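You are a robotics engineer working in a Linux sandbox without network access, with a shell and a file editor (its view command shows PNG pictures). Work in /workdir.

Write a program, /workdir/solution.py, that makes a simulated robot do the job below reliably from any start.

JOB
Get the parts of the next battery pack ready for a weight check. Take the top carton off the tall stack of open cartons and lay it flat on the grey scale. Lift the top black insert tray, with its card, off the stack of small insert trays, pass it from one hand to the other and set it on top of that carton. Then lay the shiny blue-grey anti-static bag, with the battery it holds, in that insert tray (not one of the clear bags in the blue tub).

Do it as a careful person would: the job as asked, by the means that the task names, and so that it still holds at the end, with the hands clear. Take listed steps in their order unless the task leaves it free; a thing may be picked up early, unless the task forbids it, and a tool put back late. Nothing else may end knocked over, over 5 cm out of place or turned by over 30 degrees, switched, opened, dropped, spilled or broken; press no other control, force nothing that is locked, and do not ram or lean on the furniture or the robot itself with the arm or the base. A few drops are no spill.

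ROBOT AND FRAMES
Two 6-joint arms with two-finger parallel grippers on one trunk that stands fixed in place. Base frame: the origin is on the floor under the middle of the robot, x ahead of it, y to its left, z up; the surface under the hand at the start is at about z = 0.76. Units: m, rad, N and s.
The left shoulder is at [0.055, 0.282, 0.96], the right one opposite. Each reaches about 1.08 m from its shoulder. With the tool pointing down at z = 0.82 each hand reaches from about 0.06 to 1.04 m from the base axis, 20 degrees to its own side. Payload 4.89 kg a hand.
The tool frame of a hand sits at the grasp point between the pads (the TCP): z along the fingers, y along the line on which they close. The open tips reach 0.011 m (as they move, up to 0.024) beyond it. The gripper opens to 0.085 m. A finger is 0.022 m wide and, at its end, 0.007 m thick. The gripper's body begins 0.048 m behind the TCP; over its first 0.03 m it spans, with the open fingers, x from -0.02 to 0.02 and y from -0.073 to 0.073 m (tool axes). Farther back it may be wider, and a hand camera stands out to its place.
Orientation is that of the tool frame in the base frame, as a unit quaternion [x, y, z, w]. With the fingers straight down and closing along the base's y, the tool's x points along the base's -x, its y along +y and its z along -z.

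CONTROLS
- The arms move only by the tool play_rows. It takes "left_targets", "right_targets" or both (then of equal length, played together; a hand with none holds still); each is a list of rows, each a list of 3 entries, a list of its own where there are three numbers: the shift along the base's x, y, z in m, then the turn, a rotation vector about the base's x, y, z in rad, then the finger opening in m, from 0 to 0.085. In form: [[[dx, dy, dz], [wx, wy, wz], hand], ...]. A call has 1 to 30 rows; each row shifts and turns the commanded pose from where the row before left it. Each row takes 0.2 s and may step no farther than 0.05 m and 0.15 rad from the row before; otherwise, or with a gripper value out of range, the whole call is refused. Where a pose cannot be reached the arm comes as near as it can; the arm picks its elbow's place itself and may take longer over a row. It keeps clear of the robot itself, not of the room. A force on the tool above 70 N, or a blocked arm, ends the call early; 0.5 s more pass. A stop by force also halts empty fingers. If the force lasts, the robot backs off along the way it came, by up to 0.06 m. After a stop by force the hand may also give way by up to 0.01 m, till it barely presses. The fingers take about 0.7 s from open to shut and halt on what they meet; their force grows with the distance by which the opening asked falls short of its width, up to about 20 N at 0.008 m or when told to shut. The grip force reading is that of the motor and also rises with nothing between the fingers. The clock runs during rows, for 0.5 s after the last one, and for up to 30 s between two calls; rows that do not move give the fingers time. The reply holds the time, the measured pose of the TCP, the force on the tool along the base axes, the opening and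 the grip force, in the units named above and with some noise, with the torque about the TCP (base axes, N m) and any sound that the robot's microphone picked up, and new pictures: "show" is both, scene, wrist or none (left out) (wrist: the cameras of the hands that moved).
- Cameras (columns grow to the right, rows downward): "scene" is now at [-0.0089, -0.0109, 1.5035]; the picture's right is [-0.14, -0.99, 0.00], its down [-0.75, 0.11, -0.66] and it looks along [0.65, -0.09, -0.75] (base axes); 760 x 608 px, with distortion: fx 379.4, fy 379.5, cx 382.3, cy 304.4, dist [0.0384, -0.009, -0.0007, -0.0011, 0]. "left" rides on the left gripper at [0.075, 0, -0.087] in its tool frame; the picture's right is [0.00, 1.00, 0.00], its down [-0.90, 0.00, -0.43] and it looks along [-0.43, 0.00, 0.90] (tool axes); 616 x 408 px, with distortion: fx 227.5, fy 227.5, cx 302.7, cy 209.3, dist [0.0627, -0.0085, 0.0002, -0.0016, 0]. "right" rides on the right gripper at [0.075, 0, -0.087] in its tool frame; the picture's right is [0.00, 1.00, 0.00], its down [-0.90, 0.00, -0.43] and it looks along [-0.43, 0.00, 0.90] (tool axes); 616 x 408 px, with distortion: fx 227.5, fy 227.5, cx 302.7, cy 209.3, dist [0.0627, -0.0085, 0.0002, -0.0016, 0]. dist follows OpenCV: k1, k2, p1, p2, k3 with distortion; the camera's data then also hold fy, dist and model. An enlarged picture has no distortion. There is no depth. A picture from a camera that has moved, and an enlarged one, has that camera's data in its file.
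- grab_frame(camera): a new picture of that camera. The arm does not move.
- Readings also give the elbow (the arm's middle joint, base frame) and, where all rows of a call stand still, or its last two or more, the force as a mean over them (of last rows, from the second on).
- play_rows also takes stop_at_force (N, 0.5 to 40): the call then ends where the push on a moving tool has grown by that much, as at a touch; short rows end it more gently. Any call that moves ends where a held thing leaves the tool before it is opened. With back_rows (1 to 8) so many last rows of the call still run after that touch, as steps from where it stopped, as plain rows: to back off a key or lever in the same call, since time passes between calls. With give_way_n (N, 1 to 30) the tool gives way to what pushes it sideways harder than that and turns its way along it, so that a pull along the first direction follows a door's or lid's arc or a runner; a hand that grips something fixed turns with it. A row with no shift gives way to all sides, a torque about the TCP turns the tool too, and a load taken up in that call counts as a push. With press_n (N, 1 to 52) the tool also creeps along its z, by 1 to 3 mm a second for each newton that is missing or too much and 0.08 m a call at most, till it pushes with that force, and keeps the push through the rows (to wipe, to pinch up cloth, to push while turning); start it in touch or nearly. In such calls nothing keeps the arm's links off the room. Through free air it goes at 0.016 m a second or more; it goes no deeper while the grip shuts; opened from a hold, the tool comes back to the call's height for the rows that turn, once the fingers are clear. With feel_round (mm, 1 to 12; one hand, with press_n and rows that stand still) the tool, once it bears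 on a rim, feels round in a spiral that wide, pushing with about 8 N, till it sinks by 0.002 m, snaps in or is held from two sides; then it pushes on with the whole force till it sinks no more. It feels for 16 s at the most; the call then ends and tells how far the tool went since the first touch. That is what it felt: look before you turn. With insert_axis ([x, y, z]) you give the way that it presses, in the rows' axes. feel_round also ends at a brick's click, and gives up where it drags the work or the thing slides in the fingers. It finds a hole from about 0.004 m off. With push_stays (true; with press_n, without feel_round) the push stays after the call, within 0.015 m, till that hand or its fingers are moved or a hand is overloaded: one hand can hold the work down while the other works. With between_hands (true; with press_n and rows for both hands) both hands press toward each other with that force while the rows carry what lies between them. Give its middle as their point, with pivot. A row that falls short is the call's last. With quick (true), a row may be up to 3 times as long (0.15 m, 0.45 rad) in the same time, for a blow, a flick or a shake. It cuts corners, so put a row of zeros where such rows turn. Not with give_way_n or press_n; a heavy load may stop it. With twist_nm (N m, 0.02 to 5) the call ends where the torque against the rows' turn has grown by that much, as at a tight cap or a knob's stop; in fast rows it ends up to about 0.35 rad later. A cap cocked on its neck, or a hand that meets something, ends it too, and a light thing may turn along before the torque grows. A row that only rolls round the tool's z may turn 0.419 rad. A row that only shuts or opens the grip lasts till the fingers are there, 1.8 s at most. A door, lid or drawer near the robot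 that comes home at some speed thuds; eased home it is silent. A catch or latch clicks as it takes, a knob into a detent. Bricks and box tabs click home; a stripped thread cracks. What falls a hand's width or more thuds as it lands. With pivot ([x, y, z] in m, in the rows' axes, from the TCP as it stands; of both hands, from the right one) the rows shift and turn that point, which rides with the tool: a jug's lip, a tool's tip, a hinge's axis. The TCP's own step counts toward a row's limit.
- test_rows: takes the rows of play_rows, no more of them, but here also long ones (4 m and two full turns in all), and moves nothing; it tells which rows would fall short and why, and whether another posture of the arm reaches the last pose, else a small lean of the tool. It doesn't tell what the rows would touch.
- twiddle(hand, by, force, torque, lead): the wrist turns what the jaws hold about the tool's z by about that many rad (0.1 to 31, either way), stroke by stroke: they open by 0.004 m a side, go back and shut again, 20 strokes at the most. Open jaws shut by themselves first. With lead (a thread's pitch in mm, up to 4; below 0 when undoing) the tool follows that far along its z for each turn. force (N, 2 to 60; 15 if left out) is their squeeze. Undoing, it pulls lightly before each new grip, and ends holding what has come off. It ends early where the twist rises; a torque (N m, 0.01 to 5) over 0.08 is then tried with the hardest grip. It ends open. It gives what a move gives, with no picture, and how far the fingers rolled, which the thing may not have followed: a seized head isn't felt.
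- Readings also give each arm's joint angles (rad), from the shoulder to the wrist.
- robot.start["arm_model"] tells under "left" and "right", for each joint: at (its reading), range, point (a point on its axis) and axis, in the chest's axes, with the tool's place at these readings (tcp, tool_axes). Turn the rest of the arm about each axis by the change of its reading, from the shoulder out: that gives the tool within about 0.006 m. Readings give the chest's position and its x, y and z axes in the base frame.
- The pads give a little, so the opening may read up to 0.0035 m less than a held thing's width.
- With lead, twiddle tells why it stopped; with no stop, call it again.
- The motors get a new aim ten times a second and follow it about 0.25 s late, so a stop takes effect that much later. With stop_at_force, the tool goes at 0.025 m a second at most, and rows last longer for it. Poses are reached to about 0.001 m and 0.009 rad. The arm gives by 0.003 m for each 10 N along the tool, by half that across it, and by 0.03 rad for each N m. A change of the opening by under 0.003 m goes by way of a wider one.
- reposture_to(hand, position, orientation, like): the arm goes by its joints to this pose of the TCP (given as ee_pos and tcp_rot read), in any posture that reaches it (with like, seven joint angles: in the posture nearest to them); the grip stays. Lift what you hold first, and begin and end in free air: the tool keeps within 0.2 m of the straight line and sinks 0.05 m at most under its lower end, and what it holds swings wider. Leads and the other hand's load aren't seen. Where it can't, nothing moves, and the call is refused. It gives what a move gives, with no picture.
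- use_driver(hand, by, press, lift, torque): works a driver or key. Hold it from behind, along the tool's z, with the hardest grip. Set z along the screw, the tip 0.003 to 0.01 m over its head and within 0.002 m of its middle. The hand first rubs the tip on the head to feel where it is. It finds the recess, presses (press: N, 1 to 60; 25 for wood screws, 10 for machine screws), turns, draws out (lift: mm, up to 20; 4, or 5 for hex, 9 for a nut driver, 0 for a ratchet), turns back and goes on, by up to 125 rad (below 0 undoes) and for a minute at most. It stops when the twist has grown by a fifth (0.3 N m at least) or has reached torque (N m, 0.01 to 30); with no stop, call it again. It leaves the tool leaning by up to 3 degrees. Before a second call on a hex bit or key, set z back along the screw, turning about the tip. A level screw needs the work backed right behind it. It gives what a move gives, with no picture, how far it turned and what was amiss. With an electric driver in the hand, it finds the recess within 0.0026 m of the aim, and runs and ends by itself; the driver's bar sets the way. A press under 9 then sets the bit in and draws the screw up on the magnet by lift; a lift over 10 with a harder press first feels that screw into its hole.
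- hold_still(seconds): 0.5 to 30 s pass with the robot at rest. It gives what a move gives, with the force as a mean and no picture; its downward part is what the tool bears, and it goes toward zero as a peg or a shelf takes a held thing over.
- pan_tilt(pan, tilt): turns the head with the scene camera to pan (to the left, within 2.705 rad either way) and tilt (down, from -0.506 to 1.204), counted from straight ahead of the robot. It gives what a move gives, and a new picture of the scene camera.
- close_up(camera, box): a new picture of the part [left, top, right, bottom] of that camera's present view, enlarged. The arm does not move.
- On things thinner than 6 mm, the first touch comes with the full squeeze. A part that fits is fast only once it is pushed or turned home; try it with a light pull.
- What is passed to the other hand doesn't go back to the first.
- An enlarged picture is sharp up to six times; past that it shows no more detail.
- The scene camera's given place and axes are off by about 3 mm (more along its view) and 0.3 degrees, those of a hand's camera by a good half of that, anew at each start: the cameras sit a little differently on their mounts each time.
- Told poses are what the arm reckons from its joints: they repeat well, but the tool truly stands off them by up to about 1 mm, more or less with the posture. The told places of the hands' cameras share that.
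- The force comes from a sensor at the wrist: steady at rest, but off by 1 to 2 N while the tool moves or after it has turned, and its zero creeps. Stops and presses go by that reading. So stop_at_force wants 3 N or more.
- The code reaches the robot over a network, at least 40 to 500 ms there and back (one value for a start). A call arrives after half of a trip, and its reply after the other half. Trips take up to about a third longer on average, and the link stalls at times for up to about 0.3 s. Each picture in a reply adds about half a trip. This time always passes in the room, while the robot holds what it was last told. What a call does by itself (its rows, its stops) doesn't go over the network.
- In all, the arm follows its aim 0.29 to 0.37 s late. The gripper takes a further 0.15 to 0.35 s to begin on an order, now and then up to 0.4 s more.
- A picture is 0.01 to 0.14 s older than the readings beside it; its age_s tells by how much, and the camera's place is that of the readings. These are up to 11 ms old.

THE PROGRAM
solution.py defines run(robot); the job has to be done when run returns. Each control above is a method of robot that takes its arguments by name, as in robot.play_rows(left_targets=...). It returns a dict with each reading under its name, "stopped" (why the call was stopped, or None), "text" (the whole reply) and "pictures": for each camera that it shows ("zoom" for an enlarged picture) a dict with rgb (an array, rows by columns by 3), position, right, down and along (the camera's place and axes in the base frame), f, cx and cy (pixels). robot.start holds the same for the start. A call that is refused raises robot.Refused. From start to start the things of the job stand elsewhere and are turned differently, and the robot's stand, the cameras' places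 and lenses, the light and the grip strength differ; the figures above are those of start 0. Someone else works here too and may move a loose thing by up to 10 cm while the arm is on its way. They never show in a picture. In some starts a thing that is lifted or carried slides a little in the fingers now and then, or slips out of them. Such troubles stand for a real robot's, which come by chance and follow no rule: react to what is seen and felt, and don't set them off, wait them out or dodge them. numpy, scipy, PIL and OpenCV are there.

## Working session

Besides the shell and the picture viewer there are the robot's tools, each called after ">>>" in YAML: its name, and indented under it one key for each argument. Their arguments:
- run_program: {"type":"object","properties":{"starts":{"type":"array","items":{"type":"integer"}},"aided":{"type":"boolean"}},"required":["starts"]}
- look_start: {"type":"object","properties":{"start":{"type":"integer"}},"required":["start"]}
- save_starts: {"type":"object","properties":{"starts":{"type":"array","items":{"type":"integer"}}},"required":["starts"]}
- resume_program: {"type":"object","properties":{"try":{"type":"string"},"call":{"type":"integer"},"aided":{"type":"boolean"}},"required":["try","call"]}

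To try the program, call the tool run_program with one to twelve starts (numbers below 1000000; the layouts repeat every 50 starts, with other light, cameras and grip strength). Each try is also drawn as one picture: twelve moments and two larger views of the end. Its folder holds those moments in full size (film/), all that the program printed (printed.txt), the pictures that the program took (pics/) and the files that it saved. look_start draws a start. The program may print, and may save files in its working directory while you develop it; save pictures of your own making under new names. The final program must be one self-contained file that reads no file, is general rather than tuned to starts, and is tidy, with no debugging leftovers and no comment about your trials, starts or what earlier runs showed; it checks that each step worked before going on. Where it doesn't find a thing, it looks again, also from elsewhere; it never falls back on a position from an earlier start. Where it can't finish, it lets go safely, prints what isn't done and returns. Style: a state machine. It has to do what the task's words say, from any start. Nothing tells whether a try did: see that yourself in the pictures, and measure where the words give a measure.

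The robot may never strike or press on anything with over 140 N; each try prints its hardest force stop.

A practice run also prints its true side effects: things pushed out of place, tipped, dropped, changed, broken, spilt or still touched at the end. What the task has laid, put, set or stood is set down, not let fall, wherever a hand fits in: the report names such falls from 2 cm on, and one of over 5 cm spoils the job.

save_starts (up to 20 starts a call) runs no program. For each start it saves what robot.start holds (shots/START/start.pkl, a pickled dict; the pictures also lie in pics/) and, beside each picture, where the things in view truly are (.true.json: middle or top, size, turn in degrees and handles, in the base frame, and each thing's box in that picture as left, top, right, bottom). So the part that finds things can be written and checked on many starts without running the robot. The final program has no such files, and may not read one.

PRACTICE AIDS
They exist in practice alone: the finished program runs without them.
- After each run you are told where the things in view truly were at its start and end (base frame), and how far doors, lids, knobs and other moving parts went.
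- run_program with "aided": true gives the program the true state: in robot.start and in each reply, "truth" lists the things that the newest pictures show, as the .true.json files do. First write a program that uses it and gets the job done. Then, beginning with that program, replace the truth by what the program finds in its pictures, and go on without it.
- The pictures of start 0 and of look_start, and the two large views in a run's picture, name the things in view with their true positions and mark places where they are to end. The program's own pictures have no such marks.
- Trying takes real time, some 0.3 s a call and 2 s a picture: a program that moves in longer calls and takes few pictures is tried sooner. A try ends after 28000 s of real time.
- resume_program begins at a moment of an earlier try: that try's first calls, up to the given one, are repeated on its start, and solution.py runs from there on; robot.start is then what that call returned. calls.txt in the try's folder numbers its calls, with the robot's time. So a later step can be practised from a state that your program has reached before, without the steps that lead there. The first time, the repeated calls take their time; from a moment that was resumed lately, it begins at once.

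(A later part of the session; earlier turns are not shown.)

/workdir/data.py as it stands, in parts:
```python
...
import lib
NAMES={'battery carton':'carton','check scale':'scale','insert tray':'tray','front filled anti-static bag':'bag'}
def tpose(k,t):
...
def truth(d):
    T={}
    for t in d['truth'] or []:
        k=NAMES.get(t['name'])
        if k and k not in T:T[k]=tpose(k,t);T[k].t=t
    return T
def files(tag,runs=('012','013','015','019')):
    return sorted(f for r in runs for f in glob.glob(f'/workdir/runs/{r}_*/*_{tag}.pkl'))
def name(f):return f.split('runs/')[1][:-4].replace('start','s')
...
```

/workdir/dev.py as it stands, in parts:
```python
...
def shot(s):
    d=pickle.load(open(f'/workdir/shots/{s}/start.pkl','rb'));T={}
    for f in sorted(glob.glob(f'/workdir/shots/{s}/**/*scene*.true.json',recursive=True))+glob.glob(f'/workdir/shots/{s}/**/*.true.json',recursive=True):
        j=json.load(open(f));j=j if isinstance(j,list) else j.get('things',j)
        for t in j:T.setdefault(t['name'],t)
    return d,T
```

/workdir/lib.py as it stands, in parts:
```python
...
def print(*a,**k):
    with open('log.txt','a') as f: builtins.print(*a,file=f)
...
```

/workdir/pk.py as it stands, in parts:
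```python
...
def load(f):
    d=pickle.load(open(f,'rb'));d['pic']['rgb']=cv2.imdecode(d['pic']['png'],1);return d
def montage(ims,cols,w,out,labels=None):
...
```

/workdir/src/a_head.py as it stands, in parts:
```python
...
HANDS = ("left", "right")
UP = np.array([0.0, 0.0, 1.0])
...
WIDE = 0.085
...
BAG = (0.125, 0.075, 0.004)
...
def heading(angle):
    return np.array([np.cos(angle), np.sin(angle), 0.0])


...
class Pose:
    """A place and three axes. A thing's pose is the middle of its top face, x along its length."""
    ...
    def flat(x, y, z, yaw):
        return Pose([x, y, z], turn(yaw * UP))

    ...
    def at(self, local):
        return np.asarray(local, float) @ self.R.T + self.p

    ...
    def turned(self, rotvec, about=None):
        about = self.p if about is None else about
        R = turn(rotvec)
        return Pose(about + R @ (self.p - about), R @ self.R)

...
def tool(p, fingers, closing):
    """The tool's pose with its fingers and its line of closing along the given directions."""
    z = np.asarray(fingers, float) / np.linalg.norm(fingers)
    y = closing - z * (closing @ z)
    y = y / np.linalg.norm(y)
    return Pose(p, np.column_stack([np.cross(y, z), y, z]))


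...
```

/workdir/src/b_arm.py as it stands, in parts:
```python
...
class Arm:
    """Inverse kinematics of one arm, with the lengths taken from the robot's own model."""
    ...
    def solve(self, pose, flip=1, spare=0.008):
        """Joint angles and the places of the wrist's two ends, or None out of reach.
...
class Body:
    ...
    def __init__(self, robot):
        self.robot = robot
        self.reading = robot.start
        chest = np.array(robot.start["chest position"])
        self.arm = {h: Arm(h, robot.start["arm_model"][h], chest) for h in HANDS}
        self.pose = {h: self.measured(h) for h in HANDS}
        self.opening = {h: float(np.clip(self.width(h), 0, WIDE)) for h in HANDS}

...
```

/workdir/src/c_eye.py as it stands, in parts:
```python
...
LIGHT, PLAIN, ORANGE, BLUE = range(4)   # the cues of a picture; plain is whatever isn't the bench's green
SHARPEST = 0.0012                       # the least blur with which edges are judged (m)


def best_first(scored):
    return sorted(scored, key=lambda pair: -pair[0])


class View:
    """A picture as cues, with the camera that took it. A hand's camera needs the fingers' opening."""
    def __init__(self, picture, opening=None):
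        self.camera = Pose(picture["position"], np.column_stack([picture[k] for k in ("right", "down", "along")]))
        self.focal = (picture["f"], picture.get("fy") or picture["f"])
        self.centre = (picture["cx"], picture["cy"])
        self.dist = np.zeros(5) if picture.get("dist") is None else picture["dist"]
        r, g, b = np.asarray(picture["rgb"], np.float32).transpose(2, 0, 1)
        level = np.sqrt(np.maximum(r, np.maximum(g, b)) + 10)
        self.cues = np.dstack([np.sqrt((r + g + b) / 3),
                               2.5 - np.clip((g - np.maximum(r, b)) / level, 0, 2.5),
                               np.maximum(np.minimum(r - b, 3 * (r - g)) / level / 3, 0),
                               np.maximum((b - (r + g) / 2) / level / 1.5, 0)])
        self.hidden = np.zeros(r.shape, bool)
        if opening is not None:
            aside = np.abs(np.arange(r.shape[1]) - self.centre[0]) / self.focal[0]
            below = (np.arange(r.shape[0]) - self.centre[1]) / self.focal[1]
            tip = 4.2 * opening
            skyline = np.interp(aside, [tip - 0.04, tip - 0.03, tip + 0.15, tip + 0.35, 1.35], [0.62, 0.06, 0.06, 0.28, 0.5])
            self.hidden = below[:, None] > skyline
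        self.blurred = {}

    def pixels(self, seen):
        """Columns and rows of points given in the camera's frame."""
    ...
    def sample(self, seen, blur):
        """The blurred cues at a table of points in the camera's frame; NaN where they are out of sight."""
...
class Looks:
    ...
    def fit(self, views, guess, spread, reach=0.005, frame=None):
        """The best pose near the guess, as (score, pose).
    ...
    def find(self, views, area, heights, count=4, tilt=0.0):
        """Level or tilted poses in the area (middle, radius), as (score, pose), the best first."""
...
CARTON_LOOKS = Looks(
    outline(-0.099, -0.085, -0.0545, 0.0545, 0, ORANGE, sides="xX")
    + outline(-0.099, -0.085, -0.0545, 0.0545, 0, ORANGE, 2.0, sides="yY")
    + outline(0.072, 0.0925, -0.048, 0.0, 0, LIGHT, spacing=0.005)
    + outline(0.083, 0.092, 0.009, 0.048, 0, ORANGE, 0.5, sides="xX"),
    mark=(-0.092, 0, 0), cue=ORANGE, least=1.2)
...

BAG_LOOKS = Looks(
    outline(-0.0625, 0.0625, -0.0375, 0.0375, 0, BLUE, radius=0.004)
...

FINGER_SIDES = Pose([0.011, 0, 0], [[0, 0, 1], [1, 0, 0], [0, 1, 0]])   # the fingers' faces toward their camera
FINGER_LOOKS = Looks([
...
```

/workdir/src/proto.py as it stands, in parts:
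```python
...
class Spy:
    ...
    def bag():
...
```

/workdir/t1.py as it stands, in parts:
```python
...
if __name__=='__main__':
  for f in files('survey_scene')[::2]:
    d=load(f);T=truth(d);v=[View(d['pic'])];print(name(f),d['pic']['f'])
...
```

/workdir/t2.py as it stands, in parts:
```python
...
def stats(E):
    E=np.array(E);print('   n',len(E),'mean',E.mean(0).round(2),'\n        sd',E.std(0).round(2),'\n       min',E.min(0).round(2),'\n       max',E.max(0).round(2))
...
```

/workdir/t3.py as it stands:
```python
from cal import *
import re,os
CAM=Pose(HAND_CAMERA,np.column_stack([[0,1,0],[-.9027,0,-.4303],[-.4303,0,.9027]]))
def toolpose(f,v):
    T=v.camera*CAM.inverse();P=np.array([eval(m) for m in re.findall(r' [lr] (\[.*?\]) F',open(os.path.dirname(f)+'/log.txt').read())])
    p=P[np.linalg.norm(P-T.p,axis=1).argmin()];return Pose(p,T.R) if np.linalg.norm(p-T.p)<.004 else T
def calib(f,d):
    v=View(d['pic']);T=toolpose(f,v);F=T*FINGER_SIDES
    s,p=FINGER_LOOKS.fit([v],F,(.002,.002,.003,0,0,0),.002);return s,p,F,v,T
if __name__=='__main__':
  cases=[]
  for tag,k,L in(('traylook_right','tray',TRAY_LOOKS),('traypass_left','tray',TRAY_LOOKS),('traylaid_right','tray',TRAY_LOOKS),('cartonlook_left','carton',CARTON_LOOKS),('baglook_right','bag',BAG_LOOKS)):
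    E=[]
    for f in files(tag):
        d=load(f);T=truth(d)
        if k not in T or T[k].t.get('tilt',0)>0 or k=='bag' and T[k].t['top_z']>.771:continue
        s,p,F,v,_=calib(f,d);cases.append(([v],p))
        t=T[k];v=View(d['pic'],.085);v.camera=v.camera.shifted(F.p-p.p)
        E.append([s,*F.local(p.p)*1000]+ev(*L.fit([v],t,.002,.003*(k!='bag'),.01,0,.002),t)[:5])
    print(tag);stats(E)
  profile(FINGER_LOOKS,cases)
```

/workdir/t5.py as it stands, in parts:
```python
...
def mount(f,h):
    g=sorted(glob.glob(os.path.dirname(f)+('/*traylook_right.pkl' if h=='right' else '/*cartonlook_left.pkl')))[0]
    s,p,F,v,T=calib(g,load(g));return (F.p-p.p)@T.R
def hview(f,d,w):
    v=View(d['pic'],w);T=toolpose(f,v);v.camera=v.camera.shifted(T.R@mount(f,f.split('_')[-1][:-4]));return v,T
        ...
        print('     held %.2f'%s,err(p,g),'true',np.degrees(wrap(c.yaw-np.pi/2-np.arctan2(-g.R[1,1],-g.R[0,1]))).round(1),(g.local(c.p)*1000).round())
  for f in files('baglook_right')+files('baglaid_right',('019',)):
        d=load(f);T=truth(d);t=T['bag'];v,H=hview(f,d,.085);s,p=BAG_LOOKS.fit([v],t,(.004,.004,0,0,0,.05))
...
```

View /workdir/v/m.png

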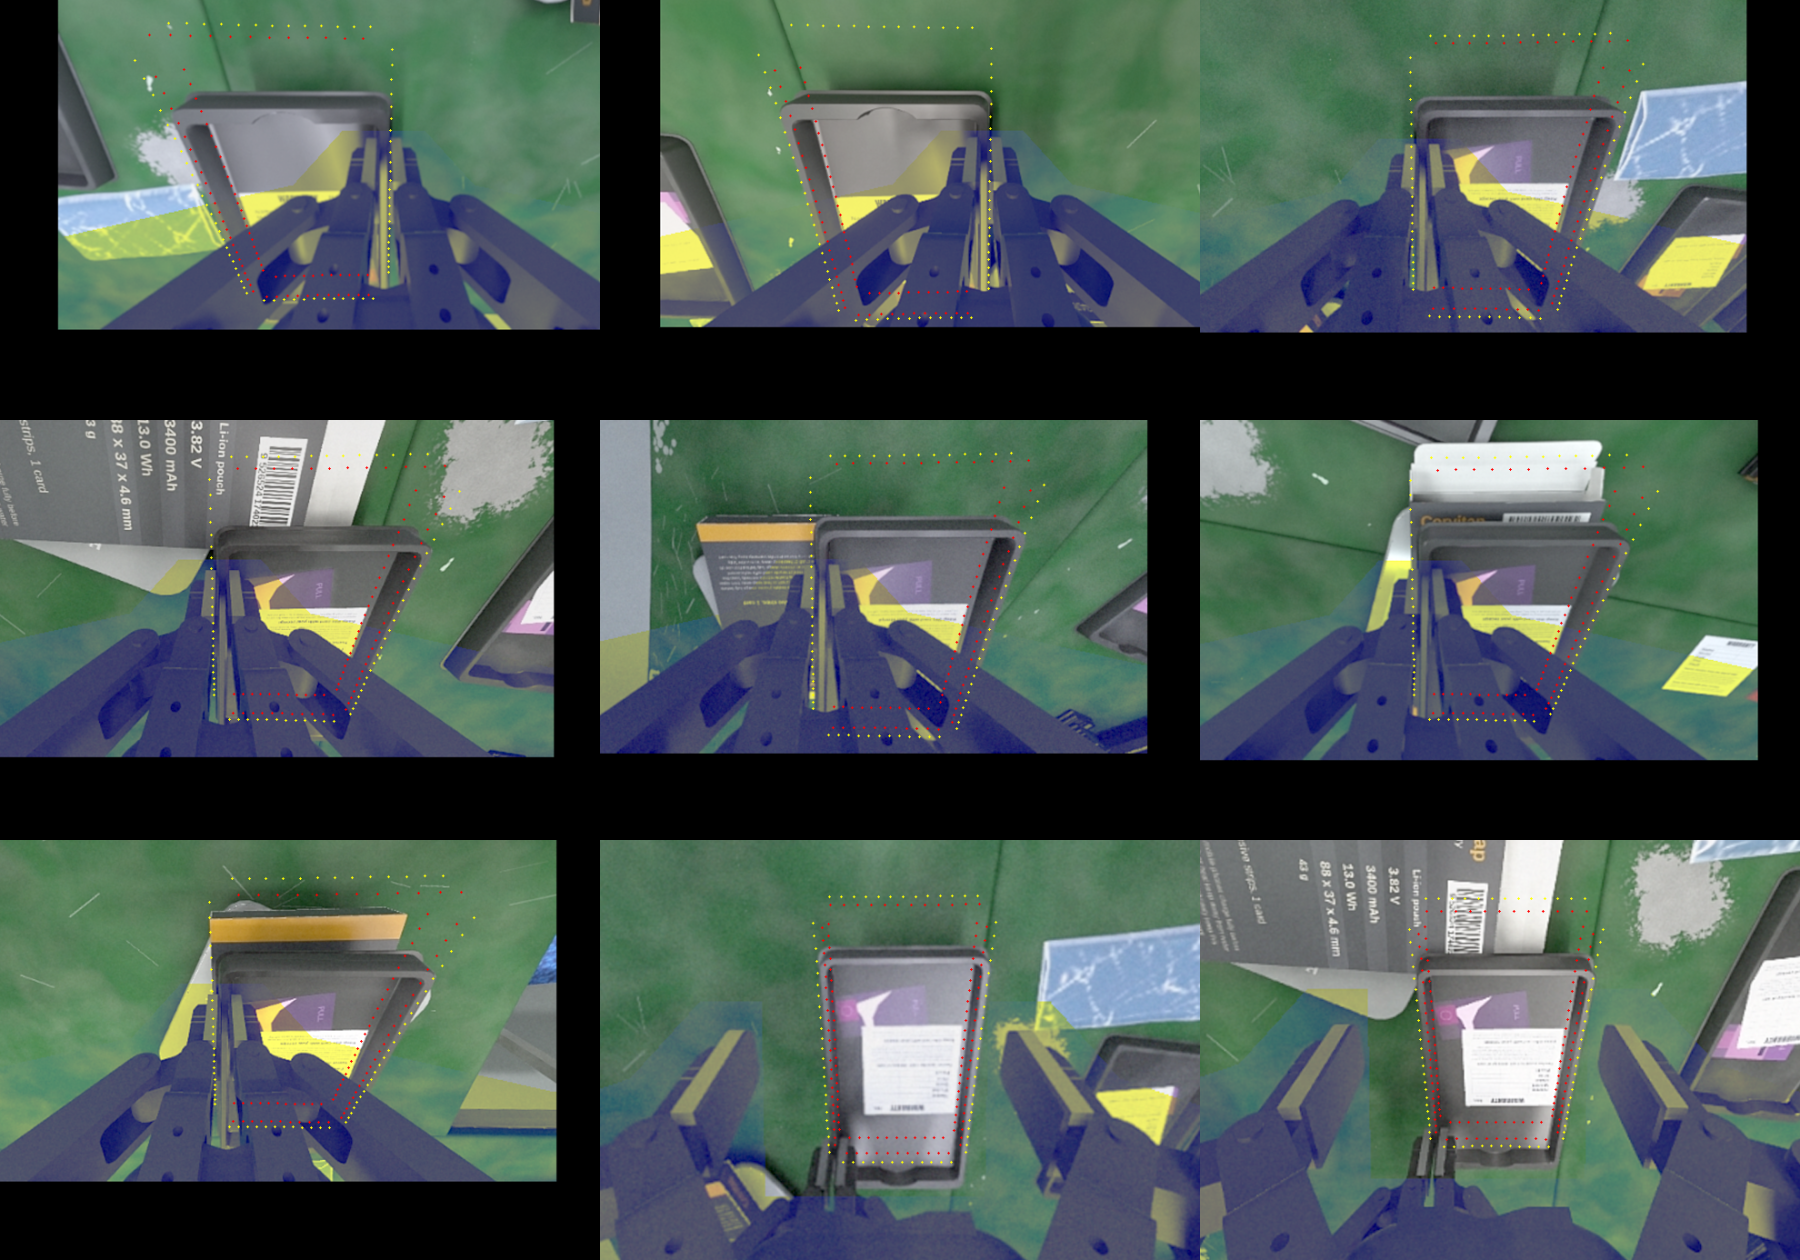

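```bash
cd /workdir; python3 - <<'E'
s=open('src/c_eye.py').read()
old=s[s.index("            tip = 4.2 * opening"):s.index("        self.blurred = {}")]
new='''            skyline = np.add(SHUT_FINGERS, opening / WIDE * np.subtract(OPEN_FINGERS, SHUT_FINGERS))
            self.hidden = below[:, None] > np.interp(aside, *skyline.T)
'''
s=s.replace(old,new)
s=s.replace('''judged (m)

''','''judged (m)

# The gripper's skyline in its own camera, as (aside, below) the picture's middle in focal lengths.
SHUT_FINGERS = ((-0.04, 0.62), (-0.03, 0.06), (0.12, 0.06), (0.17, 0.26), (0.42, 0.26), (1.35, 0.80))
OPEN_FINGERS = ((0.32, 0.62), (0.33, 0.10), (0.49, 0.10), (0.70, 0.38), (1.00, 0.43), (1.35, 0.67))

''')
old=s[s.index("BAG_LOOKS ="):s.index("FINGER_SIDES =")]
s=s.replace(old,"")
s+='''def find_bag(view, area, height):
    """The blue patch of a bag's size that is nearest to the area's middle, as (pose, outline), or None."""
    middle, radius = area
    cell = radius / 200
    steps = np.arange(-200, 201) * cell
    grid = np.stack(np.meshgrid(middle[0] + steps, middle[1] + steps, height), axis=-1)[:, :, 0]
    blue = np.uint8(view.sample(view.camera.local(grid), 0.7)[..., BLUE] > 1.4)
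    blue = cv2.morphologyEx(blue, cv2.MORPH_CLOSE, np.ones((int(0.004 / cell) * 2 + 1,) * 2, np.uint8))
    found = []
    for contour in cv2.findContours(blue, cv2.RETR_EXTERNAL, cv2.CHAIN_APPROX_NONE)[0]:
        m = cv2.moments(contour)
        if 0.45 < m["m00"] * cell ** 2 / (BAG[0] * BAG[1]) < 1.4:
            pose = Pose.flat(*grid[0, 0] + np.array([m["m10"], m["m01"], 0]) / m["m00"] * cell,
                             np.arctan2(2 * m["mu11"], m["mu20"] - m["mu02"]) / 2)
            edge = grid[contour[:, 0, 1], contour[:, 0, 0]]
            length, width, _ = np.ptp(pose.local(edge), axis=0)
            if 0.75 < length / BAG[0] < 1.25 and 0.55 < width / BAG[1] < 1.35:
                found.append((pose, edge))
    return min(found, key=lambda bag: np.linalg.norm((bag[0].p - middle)[:2]), default=None)


def mouth_shine(view, bag, edge):
    """How much the bag's end along +x outshines the film behind it, as the cut edge of the mouth does."""
    local = bag.local(edge)
    end = local[(local[:, 0] > 0.03) & (np.abs(local[:, 1]) < 0.022)]
    across = end[:, None] + np.outer(np.arange(-0.007, 0.004, 0.0005), [1, 0, 0])
    light = np.nan_to_num(view.sample(view.camera.local(bag.at(across)), 0.5)[..., LIGHT])
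    return float(np.median(light[:, 10:].max(axis=1) - light[:, :6].mean(axis=1)))


'''
open('src/c_eye.py','w').write(s)
E
cat > t7.py <<'E'
from t5 import *
d,T=shot(0);print(np.round(d['arm_model']['left']['range'],2).tolist());A={h:Arm(h,d['arm_model'][h],np.array(d['chest position'])) for h in HANDS}
for p,f in(([.47,.40,1.5],[1,.25,-.5]),([.45,.40,1.45],[1,.25,-.8]),([.42,.42,1.42],[1,.3,-1])):
    q=A['left'].solve(tool(p,f,heading(np.pi/2+.25)));print(q[0].round(2),q[1].round(2).tolist())
print(sorted((round(shot(s)[1]['check scale']['centre'][0],2),round(shot(s)[1]['check scale']['centre'][1],2)) for s in range(30) if 'check scale' in shot(s)[1]))
for tag in('survey_scene','baglook_right','baglaid_right'):
    E=[]
    for f in files(tag):
        d=load(f);t=truth(d)['bag']
        v=View(d['pic']) if 'scene' in tag else hview(f,d,.085)[0]
        r=find_bag(v,(np.array([.55,0,0]),.8) if 'scene' in tag else (t.p+[.02,.02,0],.2),.763 if 'laid' not in tag else .806)
        if not r:print('miss',name(f));continue
        p,e=r
        if np.cos(p.yaw-t.yaw)>0:p=p.turned(np.pi*UP)
        G=t.at(np.stack([*np.meshgrid(np.linspace(-.05,.05,20),np.linspace(-.025,.025,10)),np.zeros((10,20))],-1))
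        row=ev(np.median(v.sample(v.camera.local(G),.7)[...,BLUE]),p,t,np.pi)[:5]+[1000*p.local(e)[:,0].max(),mouth_shine(v,p,e),mouth_shine(v,p.turned(np.pi*UP),e)]
        if 'look' in tag and t.t['top_z']>.771 or 'laid' in tag and '019' in f:print(name(f),np.round(row,1))
        else:E.append(row)
    print(tag);stats(E)
E=[]
for f in files('cartonlaid_left',('015','019')):
    d=load(f);t=truth(d)['carton'];v=hview(f,d,.085)[0];r=CARTON_LOOKS.find([v],(t.p,.2),[.7984]);E.append(ev(*CARTON_LOOKS.fit([v],r[0][1],(.002,.002,.003,.03,.03,.02),.002),t))
stats(E)
E=[]
for f in files('cartonlook_left'):
    d=load(f);t=truth(d)['carton'];v=hview(f,d,.085)[0];r=CARTON_LOOKS.find([v],(t.p,.2),t.p[2]+.007+np.array([-.02,0,.02]));E.append(ev(*r[0],t)+[max([s for s,p in r if np.linalg.norm(p.p-t.p)>.01],default=0)])
stats(E)
E
python3 t7.py; grep -A3 "^touch 0.76" runs/019_start*/log.txt | grep " w " | cut -c1-120
```

```text
[[-2.97, 2.97], [-1.66, 1.95], [0.0, 0.0], [0.03, 2.86], [-1.15, 4.76], [-2.97, 2.97], [-3.05, 3.05]]
[-0.34 -0.55  0.    1.6   2.17  1.49 -0.04] [[0.26, 0.35, 1.61], [0.17, 0.46, 1.52]]
[-0.36 -0.57  0.    1.6   1.94  1.48 -0.07] [[0.26, 0.35, 1.6], [0.16, 0.46, 1.52]]
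[-0.49 -0.63  0.    1.63  1.79  1.43 -0.16] [[0.25, 0.37, 1.59], [0.13, 0.46, 1.52]]
[(0.33, -0.31), (0.36, -0.42), (0.37, -0.18), (0.37, 0.02), (0.38, -0.4), (0.39, -0.26), (0.39, -0.06), (0.39, 0.04), (0.4, -0.09), (0.4, -0.07), (0.4, -0.03), (0.42, -0.17), (0.42, -0.14), (0.43, -0.38), (0.43, -0.23), (0.44, -0.39), (0.45, -0.14), (0.45, -0.11), (0.46, -0.35), (0.46, -0.31), (0.46, -0.22), (0.48, -0.13), (0.49, -0.32), (0.51, -0.24), (0.52, -0.36), (0.54, -0.33), (0.57, -0.24), (0.58, -0.25), (0.58, -0.23), (0.64, -0.35)]
survey_scene
   n 21 mean [ 2.7   4.5   0.42 -1.   -0.58 60.43  0.82 -0.26] 
        sd [0.36 5.78 3.51 0.   0.46 1.95 0.49 0.46] 
       min [ 2.3  -6.32 -6.65 -1.   -1.54 57.04 -0.22 -1.49] 
       max [ 3.58 16.79  9.97 -1.    0.54 63.58  1.77  0.37]
013_s7/30_baglook_right [  2.1   5.6  -0.7 -10.    1.2  68.    3.6   0.9]
013_s7/35_baglook_right [ 2.1  6.  -0.1 -9.   0.9 69.   3.7  1. ]
015_s22/31_baglook_right [  2.1   9.4   0.3 -10.    1.4  70.3   1.2   1. ]
015_s22/36_baglook_right [ 2.1  8.9 -0.2 -9.   1.2 70.1  2.2  0.7]
baglook_right
   n 17 mean [ 2.65 -0.82 -0.03 -1.   -0.49 60.89  2.57  0.13] 
        sd [0.34 1.16 1.18 0.   0.29 0.53 0.31 0.16] 
       min [ 2.27 -3.58 -2.12 -1.   -0.87 60.17  1.87 -0.2 ] 
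       max [ 3.45  0.58  2.21 -1.    0.24 61.92  2.99  0.42]
019_s13/34_baglaid_right [ 2.4  6.5 -1.2 -1.   0.6 66.   2.4 -0.3]
019_s14/34_baglaid_right [ 3.1  3.6 -1.2 -1.  -0.4 64.2  2.8 -0.2]
019_s20/34_baglaid_right [ 2.6  6.2  0.1 -2.  -0.  63.4  3.7 -0.2]
019_s29/34_baglaid_right [ 2.4  7.1  0.6 -1.  -0.9 65.   3.6 -0.1]
019_s9/34_baglaid_right [ 2.2  5.9  0.3 -3.   2.8 66.4  2.9 -0.4]
baglaid_right
   n 11 mean [ 2.69  2.76 -0.65 -6.36  1.2  66.2   2.5   0.15] 
        sd [0.34 1.01 1.55 0.77 1.62 3.1  0.93 0.26] 
       min [ 2.26  1.14 -3.26 -8.   -0.71 62.77  0.05 -0.18] 
       max [ 3.33  4.37  1.79 -5.    5.16 73.3   3.36  0.58]
   n 10 mean [ 0.62 -0.14 -0.62  0.71 -0.27  0.24] 
        sd [0.02 0.77 0.99 0.59 0.23 0.31] 
       min [ 0.6  -1.67 -2.31 -0.79 -0.59 -0.58] 
       max [0.65 0.9  0.76 1.25 0.13 0.55]
   n 20 mean [ 0.58  0.21  0.57  0.86 -0.25  0.    0.49] 
        sd [0.05 0.56 0.58 1.09 0.2  0.   0.04] 
       min [ 0.44 -0.73 -0.48 -0.9  -0.64  0.    0.36] 
       max [0.64 1.   1.87 3.28 0.11 0.   0.53]
runs/019_start13/log.txt-81 135.6 r [0.664, 0.0253, 0.786] F [1.1, 1.6, 5.0] w 0.004 4.9 
runs/019_start13/log.txt-83 138.1 r [0.6629, 0.0247, 0.7944] F [0.4, 0.3, -1.1] w 0.0017 25.7 
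runs/019_start14/log.txt-86 134.7 r [0.714, -0.0243, 0.7863] F [1.9, -1.2, 6.0] w 0.0029 3.3 
runs/019_start14/log.txt-88 137.2 r [0.7129, -0.0244, 0.7953] F [0.2, 0.0, -0.3] w 0.0016 34.4 
runs/019_start20/log.txt-83 161.9 r [0.7147, 0.0241, 0.7851] F [2.1, -1.2, 4.9] w 0.0027 6.1 
runs/019_start20/log.txt-85 164.3 r [0.7136, 0.0249, 0.7935] F [-0.1, -0.1, -0.2] w 0.0015 4.1 
runs/019_start29/log.txt-81 135.0 r [0.6646, -0.0261, 0.785] F [1.1, -2.6, 5.3] w 0.0016 8.8 
runs/019_start29/log.txt-83 136.8 r [0.663, -0.0258, 0.7942] F [0.1, -0.3, -0.7] w 0.0016 8.5 
runs/019_start9/log.txt-81 145.4 r [0.6632, -0.0744, 0.7853] F [1.5, -0.2, 5.7] w 0.0017 42.1 
runs/019_start9/log.txt-83 147.7 r [0.6623, -0.0748, 0.794] F [0.1, -0.2, -0.4] w 0.0013 41.8 
```

```bash
cd /workdir; python3 - <<'E'
from t5 import *
ims=[]
for f in('019_start12/01_survey_scene','019_start12/06_cartonside_left','019_start12/08_cartonheld_left','019_start12/09_scalehover_left'):
    d=load('runs/'+f+'.pkl');v=View(d['pic']);im=d['pic']['rgb'].copy();print(v.camera.p)
    for x,z,c in((.95,1.25,(255,0,0)),(1.05,1.25,(255,255,0)),(1.05,1.35,(0,0,255)),(.95,1.35,(255,0,255))):
        for y in np.arange(-.6,.61,.05):
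            u,w=v.pixels(v.camera.local([x,y,z]));cv2.circle(im,(int(u),int(w)),4 if abs(y)<.01 else 2,c,-1)
    ims.append(im[:408,72:688] if 'scene' in f else im)
montage(ims,2,760,'v/m.png')
E
```

```text
[-0.0082 -0.0078  1.5038]
[0.4959 0.3946 0.954 ]
[0.4755 0.2047 0.9742]
[ 0.1893 -0.1399  0.9225]
```

View /workdir/v/m.png

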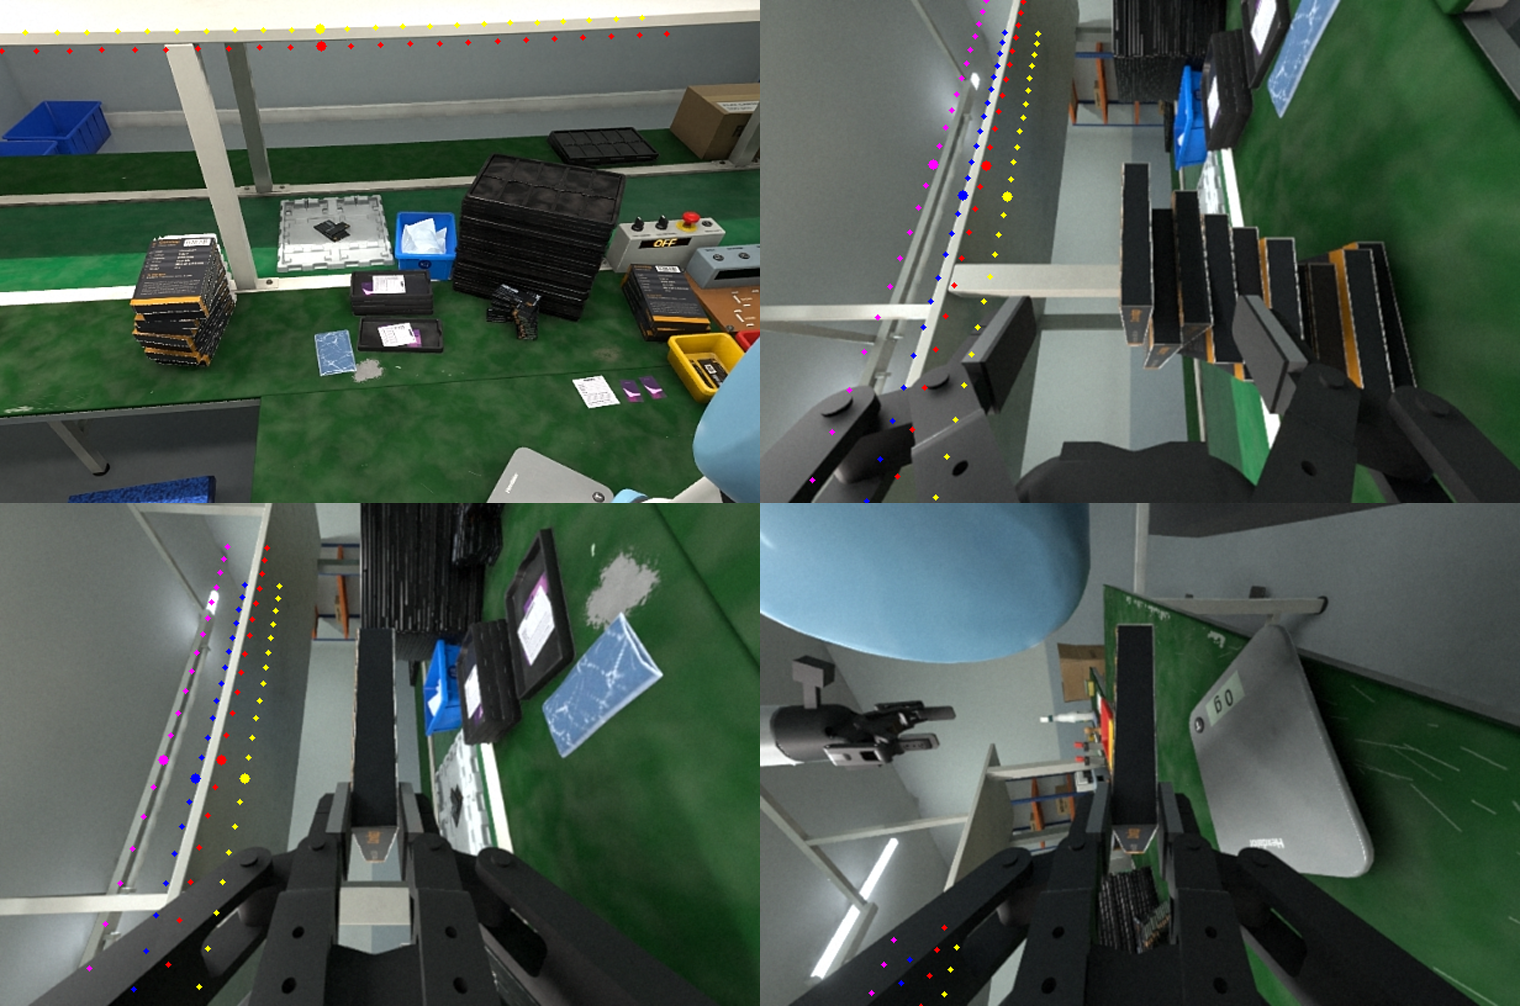

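```bash
cd /workdir && ls . src runs && cat src/a_head.py src/b_arm.py
```

```text
.:
__pycache__
bagtab.py
cal.py
data.py
dev.py
e1.py
e2.py
e3.py
e4.py
e5.py
e6.py
e7.py
lib.py
mont.py
pics
pk.py
runs
shots
solution.py
src
start0
t1.py
t2.py
t3.py
t4.py
t5.py
t6.py
t7.py
tab.py
v

runs:
003_start0
004_start0
005_start0
006_start0
007_start1
007_start2
008_start21
008_start26
008_start28
009_start21
009_start26
009_start28
010_start21
010_start28
011_start21
011_start28
012_start0
012_start16
013_start1
013_start2
013_start3
013_start4
013_start5
013_start6
013_start7
013_start8
014_start16
014_start21
014_start26
014_start28
014_start29
015_start10
015_start11
015_start20
015_start22
015_start8
016_start11
016_start16
016_start20
016_start22
016_start29
017_start11
017_start16
017_start20
017_start22
017_start29
018_start11
018_start16
018_start20
018_start22
018_start29
019_start12
019_start13
019_start14
019_start20
019_start29
019_start9

src:
a_head.py
b_arm.py
c_eye.py
d_plan.py
proto.py
spy.py
x1.py
x2.py
x3.py
"""Gets the parts of a battery pack ready for a weight check.

The left hand takes the top carton by its overhanging end and lays it on the
scale. The right hand pinches the rim of the top insert tray and passes it to
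the left hand, which sets it on the carton. The bag is then clamped across its
battery and laid in that tray. Every state checks its own result and names the
state that follows.
"""
import cv2
import numpy as np
from scipy.spatial.transform import Rotation

HANDS = ("left", "right")
UP = np.array([0.0, 0.0, 1.0])
BENCH = 0.76
WIDE = 0.085

# Length, width and height of the things (m).
CARTON = (0.198, 0.109, 0.0204)
SCALE = (0.160, 0.170, 0.018)
TRAY = (0.187, 0.100, 0.0135)
CARD = (0.072, 0.064)
BAG = (0.125, 0.075, 0.004)

TARE_BUTTON = np.array([0.052, -0.062, 0.0])   # in the scale's frame
TRAY_RIM = 0.0455                              # from the tray's middle to that of a long rim
TRAY_DEPTH = 0.011                             # from the rim down to the tray's floor
HAND_CAMERA = np.array([0.075, 0.0, -0.087])   # in the tool's frame


# ------------------------------------------------------------------ geometry

def wrap(angle):
    return (angle + np.pi) % (2 * np.pi) - np.pi


def heading(angle):
    return np.array([np.cos(angle), np.sin(angle), 0.0])


def turn(rotvec):
    return Rotation.from_rotvec(rotvec).as_matrix()


class Pose:
    """A place and three axes. A thing's pose is the middle of its top face, x along its length."""

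    def __init__(self, p, R=None):
        self.p = np.array(p, float)
        self.R = np.eye(3) if R is None else np.array(R, float)

    @staticmethod
    def flat(x, y, z, yaw):
        return Pose([x, y, z], turn(yaw * UP))

    @property
    def yaw(self):
        return float(np.arctan2(self.R[1, 0], self.R[0, 0]))

    @property
    def tilt(self):
        return float(np.arccos(np.clip(self.R[2, 2], -1, 1)))

    def at(self, local):
        return np.asarray(local, float) @ self.R.T + self.p

    def local(self, points):
        return (np.asarray(points, float) - self.p) @ self.R

    def shifted(self, by):
        return Pose(self.p + by, self.R)

    def at_height(self, z):
        return Pose([self.p[0], self.p[1], z], self.R)

    def turned(self, rotvec, about=None):
        about = self.p if about is None else about
        R = turn(rotvec)
        return Pose(about + R @ (self.p - about), R @ self.R)

    def inverse(self):
        return Pose(-self.p @ self.R, self.R.T)

    def __mul__(self, other):
        return Pose(self.at(other.p), self.R @ other.R)

    def step_to(self, other):
        return other.p - self.p, Rotation.from_matrix(other.R @ self.R.T).as_rotvec()

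    def apart(self, other):
        return float(np.linalg.norm((self.p - other.p)[:2]))


def tool(p, fingers, closing):
    """The tool's pose with its fingers and its line of closing along the given directions."""
    z = np.asarray(fingers, float) / np.linalg.norm(fingers)
    y = closing - z * (closing @ z)
    y = y / np.linalg.norm(y)
    return Pose(p, np.column_stack([np.cross(y, z), y, z]))


def tip_reach(opening):
    """How far the fingertips stand beyond the TCP."""
    return float(np.interp(opening, [0.0, 0.02, 0.04, 0.06, 0.075, WIDE],
                           [0.0245, 0.0244, 0.0228, 0.0193, 0.0149, 0.0113]))


def box_distance(points, length, width, radius=0.0):
    """Signed distance of points from a rounded rectangle about the origin."""
    d = np.abs(np.asarray(points)[..., :2]) - [length / 2 - radius, width / 2 - radius]
    return np.linalg.norm(np.maximum(d, 0), axis=-1) + np.minimum(d.max(axis=-1), 0) - radius


def between(start, goal, count):
    shift, rotvec = start.step_to(goal)
    return [Pose(start.p + s * shift, turn(s * rotvec) @ start.R) for s in np.linspace(0, 1, count + 1)[1:]]


# ---------------------------------------------------------------------- arms

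class Setback(Exception):
    """A step did not work and has to be tried anew."""


class Dropped(Setback):
    """What a hand held has left its fingers."""


class Arm:
    """Inverse kinematics of one arm, with the lengths taken from the robot's own model."""

    def __init__(self, hand, model, chest):
        points, axis = np.array(model["point"]), np.array(model["axis"][1])
        links = np.diff(points[[0, 3, 4, 5, 6]], axis=0)
        sideways = links @ axis
        self.side = 1 if hand == "left" else -1
        self.base = chest + points[0]
        self.offset = sideways.sum()
        self.upper, self.fore = np.linalg.norm(links - np.outer(sideways, axis), axis=1)[:2]
        self.wrist = float(abs(links[3] @ model["axis"][5]))
        self.tool = float(abs((np.array(model["tcp"]) - points[5]) @ model["axis"][6]))
        self.limits = np.array(model["range"])

    def outward(self, point):
        d = point - self.base
        return heading(np.arctan2(d[1], d[0]))

    def solve(self, pose, flip=1, spare=0.008):
        """Joint angles and the places of the wrist's two ends, or None out of reach.

        With flip -1 the wrist is turned over, which keeps it above a hand that points outward.
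        """
        z = pose.R[:, 2]
        centre = pose.p - self.tool * z
        w = centre - self.base
        if np.hypot(w[0], w[1]) < abs(self.offset) + 0.03:
            return None
        radial = np.sqrt(w[0] ** 2 + w[1] ** 2 - self.offset ** 2)
        pan = np.arctan2(w[1], w[0]) - np.arctan2(self.offset, radial)
        out, across = heading(pan), heading(pan + np.pi / 2)
        pitch = np.arctan2(-flip * z @ out, -flip * z[2])
        link = np.cos(pitch) * out - np.sin(pitch) * UP
        r, v = radial - self.wrist * np.cos(pitch), w[2] + self.wrist * np.sin(pitch)
        if not 0.15 < np.hypot(r, v) < self.upper + self.fore - spare:
            return None
        elbow = np.arccos((r * r + v * v - self.upper ** 2 - self.fore ** 2) / (2 * self.upper * self.fore))
        lift = np.arctan2(r, v) - np.arctan2(self.fore * np.sin(elbow), self.upper + self.fore * np.cos(elbow))
        joints = np.array([
            -self.side * pan, lift, 0.0, elbow, wrap(lift + elbow - pitch - 1.8) + 1.8,
            np.arctan2(flip * np.hypot(z @ out, z[2]), -self.side * z @ across),
            -self.side * np.arctan2(np.cross(-link, pose.R[:, 0]) @ z, -link @ pose.R[:, 0])])
        room = np.delete(np.minimum(joints - self.limits[:, 0], self.limits[:, 1] - joints), 2)
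        if room.min() < 0.06:
            return None
        return joints, np.array([centre, centre - self.wrist * link - self.offset * across])

    def follows(self, poses, flip=1, spare=0.008):
        """Whether the arm goes through the poses in one posture."""
        before = None
        for pose in poses[:1] + [q for a, b in zip(poses, poses[1:]) for q in between(a, b, 6)]:
            solved = self.solve(pose, flip, spare)
            if solved is None or (before is not None and np.abs(solved[0] - before).max() > 1.2):
                return False
            before = solved[0]
        return True


class Body:
    """Moves the hands to poses and keeps track of what they were last told."""

    def __init__(self, robot):
        self.robot = robot
        self.reading = robot.start
        chest = np.array(robot.start["chest position"])
        self.arm = {h: Arm(h, robot.start["arm_model"][h], chest) for h in HANDS}
        self.pose = {h: self.measured(h) for h in HANDS}
        self.opening = {h: float(np.clip(self.width(h), 0, WIDE)) for h in HANDS}

    def measured(self, hand):
        return Pose(self.reading[hand + "_ee_pos"], Rotation.from_quat(self.reading[hand + "_tcp_rot"]).as_matrix())

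    def width(self, hand):
        return self.reading[hand + "_grip_width"]

    def squeeze(self, hand):
        return self.reading[hand + "_grip_force"]

    def flip(self, hand):
        return 1 if self.reading[hand + "_joint angles"][5] > 0 else -1

    def play(self, hand, steps, **options):
        """Plays (pose, opening) steps, one a row; gives the reason for a stop, if there was one."""
        for first in range(0, len(steps), 30):
            rows = []
            for pose, opening in steps[first:first + 30]:
                shift, rotvec = self.pose[hand].step_to(pose)
                rows.append([shift.tolist(), rotvec.tolist(), float(opening)])
                self.pose[hand], self.opening[hand] = pose, opening
            self.reading = self.robot.play_rows(**{hand + "_targets": rows}, **options)
            stopped = self.reading["stopped"]
            shift, rotvec = self.pose[hand].step_to(self.measured(hand))
            if not stopped and (np.linalg.norm(shift) > 0.015 or np.linalg.norm(rotvec) > 0.1):
                stopped = "the hand fell short of its pose"
            if stopped:
                self.reading = self.robot.hold_still(seconds=0.5)
                self.pose = {h: self.measured(h) for h in HANDS}
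                return stopped
        return None

    def move(self, hand, *goals, opening=None, step=0.04, wait=0):
        """Goes through the goals on straight lines, easing in and out of each."""
        opening = self.opening[hand] if opening is None else opening
        poses, start = [], self.pose[hand]
        for goal in goals:
            shift, rotvec = start.step_to(goal)
            size = max(np.linalg.norm(shift) / step, np.linalg.norm(rotvec) / min(0.14, 5 * step))
            if size > 1e-3:
                count = int(np.ceil(size)) + (2 if size > 1 else 0)
                speeds = np.minimum(1.0, np.minimum(np.arange(1, count + 1), np.arange(count, 0, -1)) / 3)
                for s in np.cumsum(speeds) / speeds.sum():
                    poses.append(Pose(start.p + s * shift, turn(s * rotvec) @ start.R))
            start = goal
        poses += [start] * wait
        stopped = self.play(hand, [(pose, opening) for pose in poses])
        if stopped:
            raise (Dropped if "left the tool" in stopped else Setback)(stopped)

    def can_go(self, hand, *goals):
        """Whether the robot reckons that the hand gets through the goals without meeting its body."""
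        steps = [a.step_to(b) for a, b in zip((self.pose[hand],) + goals, goals)]
        rows = [[shift.tolist(), rotvec.tolist(), self.opening[hand]] for shift, rotvec in steps]
        return "fall short" not in self.robot.test_rows(**{hand + "_targets": rows})["text"]

    def grip(self, hand, opening):
        self.move(hand, opening=opening, wait=3)
        return self.width(hand)

    def touch_down(self, hand, depth):
        """Lowers the hand till it touches; gives the fingertips' height there, or None."""
        poses = between(self.pose[hand], self.pose[hand].shifted(-depth * UP), min(30, int(depth / 0.0008)))
        stopped = self.play(hand, [(pose, self.opening[hand]) for pose in poses], stop_at_force=3)
        return self.pose[hand].at([0, 0, tip_reach(self.opening[hand])])[2] if stopped else None

    def travel(self, hand, goal, flip=1, opening=None, clear=1.02):
        """Takes an empty hand to the goal by way of a clear height, in the given posture."""
        arm, start = self.arm[hand], self.pose[hand]
        if arm.solve(goal, flip) is None:
            raise Setback("a pose is out of the %s hand's reach" % hand)
        way = [self.raised(hand, start, clear, self.flip(hand)), self.raised(hand, goal, clear, flip), goal]
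        if flip == self.flip(hand) and arm.follows(way, flip, spare=0.002):
            self.move(hand, *way, opening=opening, step=0.045)
            return
        self.move(hand, way[0], opening=opening)
        for shift in ([0, 0, 0], [-0.04, 0.03, 0.04], [-0.08, -0.04, 0.08], [-0.12, 0.08, 0.14], [0.0, -0.1, 0.14]):
            if self.reposture(hand, way[1].shifted(np.multiply(shift, [1, arm.side, 1])), flip):
                self.move(hand, way[1], goal, opening=opening, wait=1)
                return
        raise Setback("the %s arm found no way to change its posture" % hand)

    def reposture(self, hand, goal, flip):
        """Goes by the joints to the goal; tells whether the hand got there."""
        solved = self.arm[hand].solve(goal, flip)
        if solved is None:
            return False
        try:
            self.robot.reposture_to(hand=hand, position=goal.p.tolist(), like=solved[0].tolist(),
                                    orientation=Rotation.from_matrix(goal.R).as_quat().tolist())
        except self.robot.Refused:
            return False
        self.reading = self.robot.hold_still(seconds=0.5)
        self.pose[hand] = self.measured(hand)
        return self.pose[hand].apart(goal) < 0.02

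    def raised(self, hand, pose, height, flip):
        """The pose lifted to the height, or as near to it as the arm reaches."""
        for z in np.arange(height, pose.p[2], -0.02):
            if self.arm[hand].solve(pose.at_height(z), flip) is not None:
                return pose.at_height(z)
        return pose

    def park(self, hand):
        """Takes a hand to its own side, out of the head's view of the bench."""
        side = self.arm[hand].side
        place = tool([0.40, 0.58 * side, 1.10], -UP, heading(np.pi / 2))
        if self.pose[hand].apart(place) > 0.02 or self.flip(hand) < 0:
            self.travel(hand, place, clear=1.10)
```

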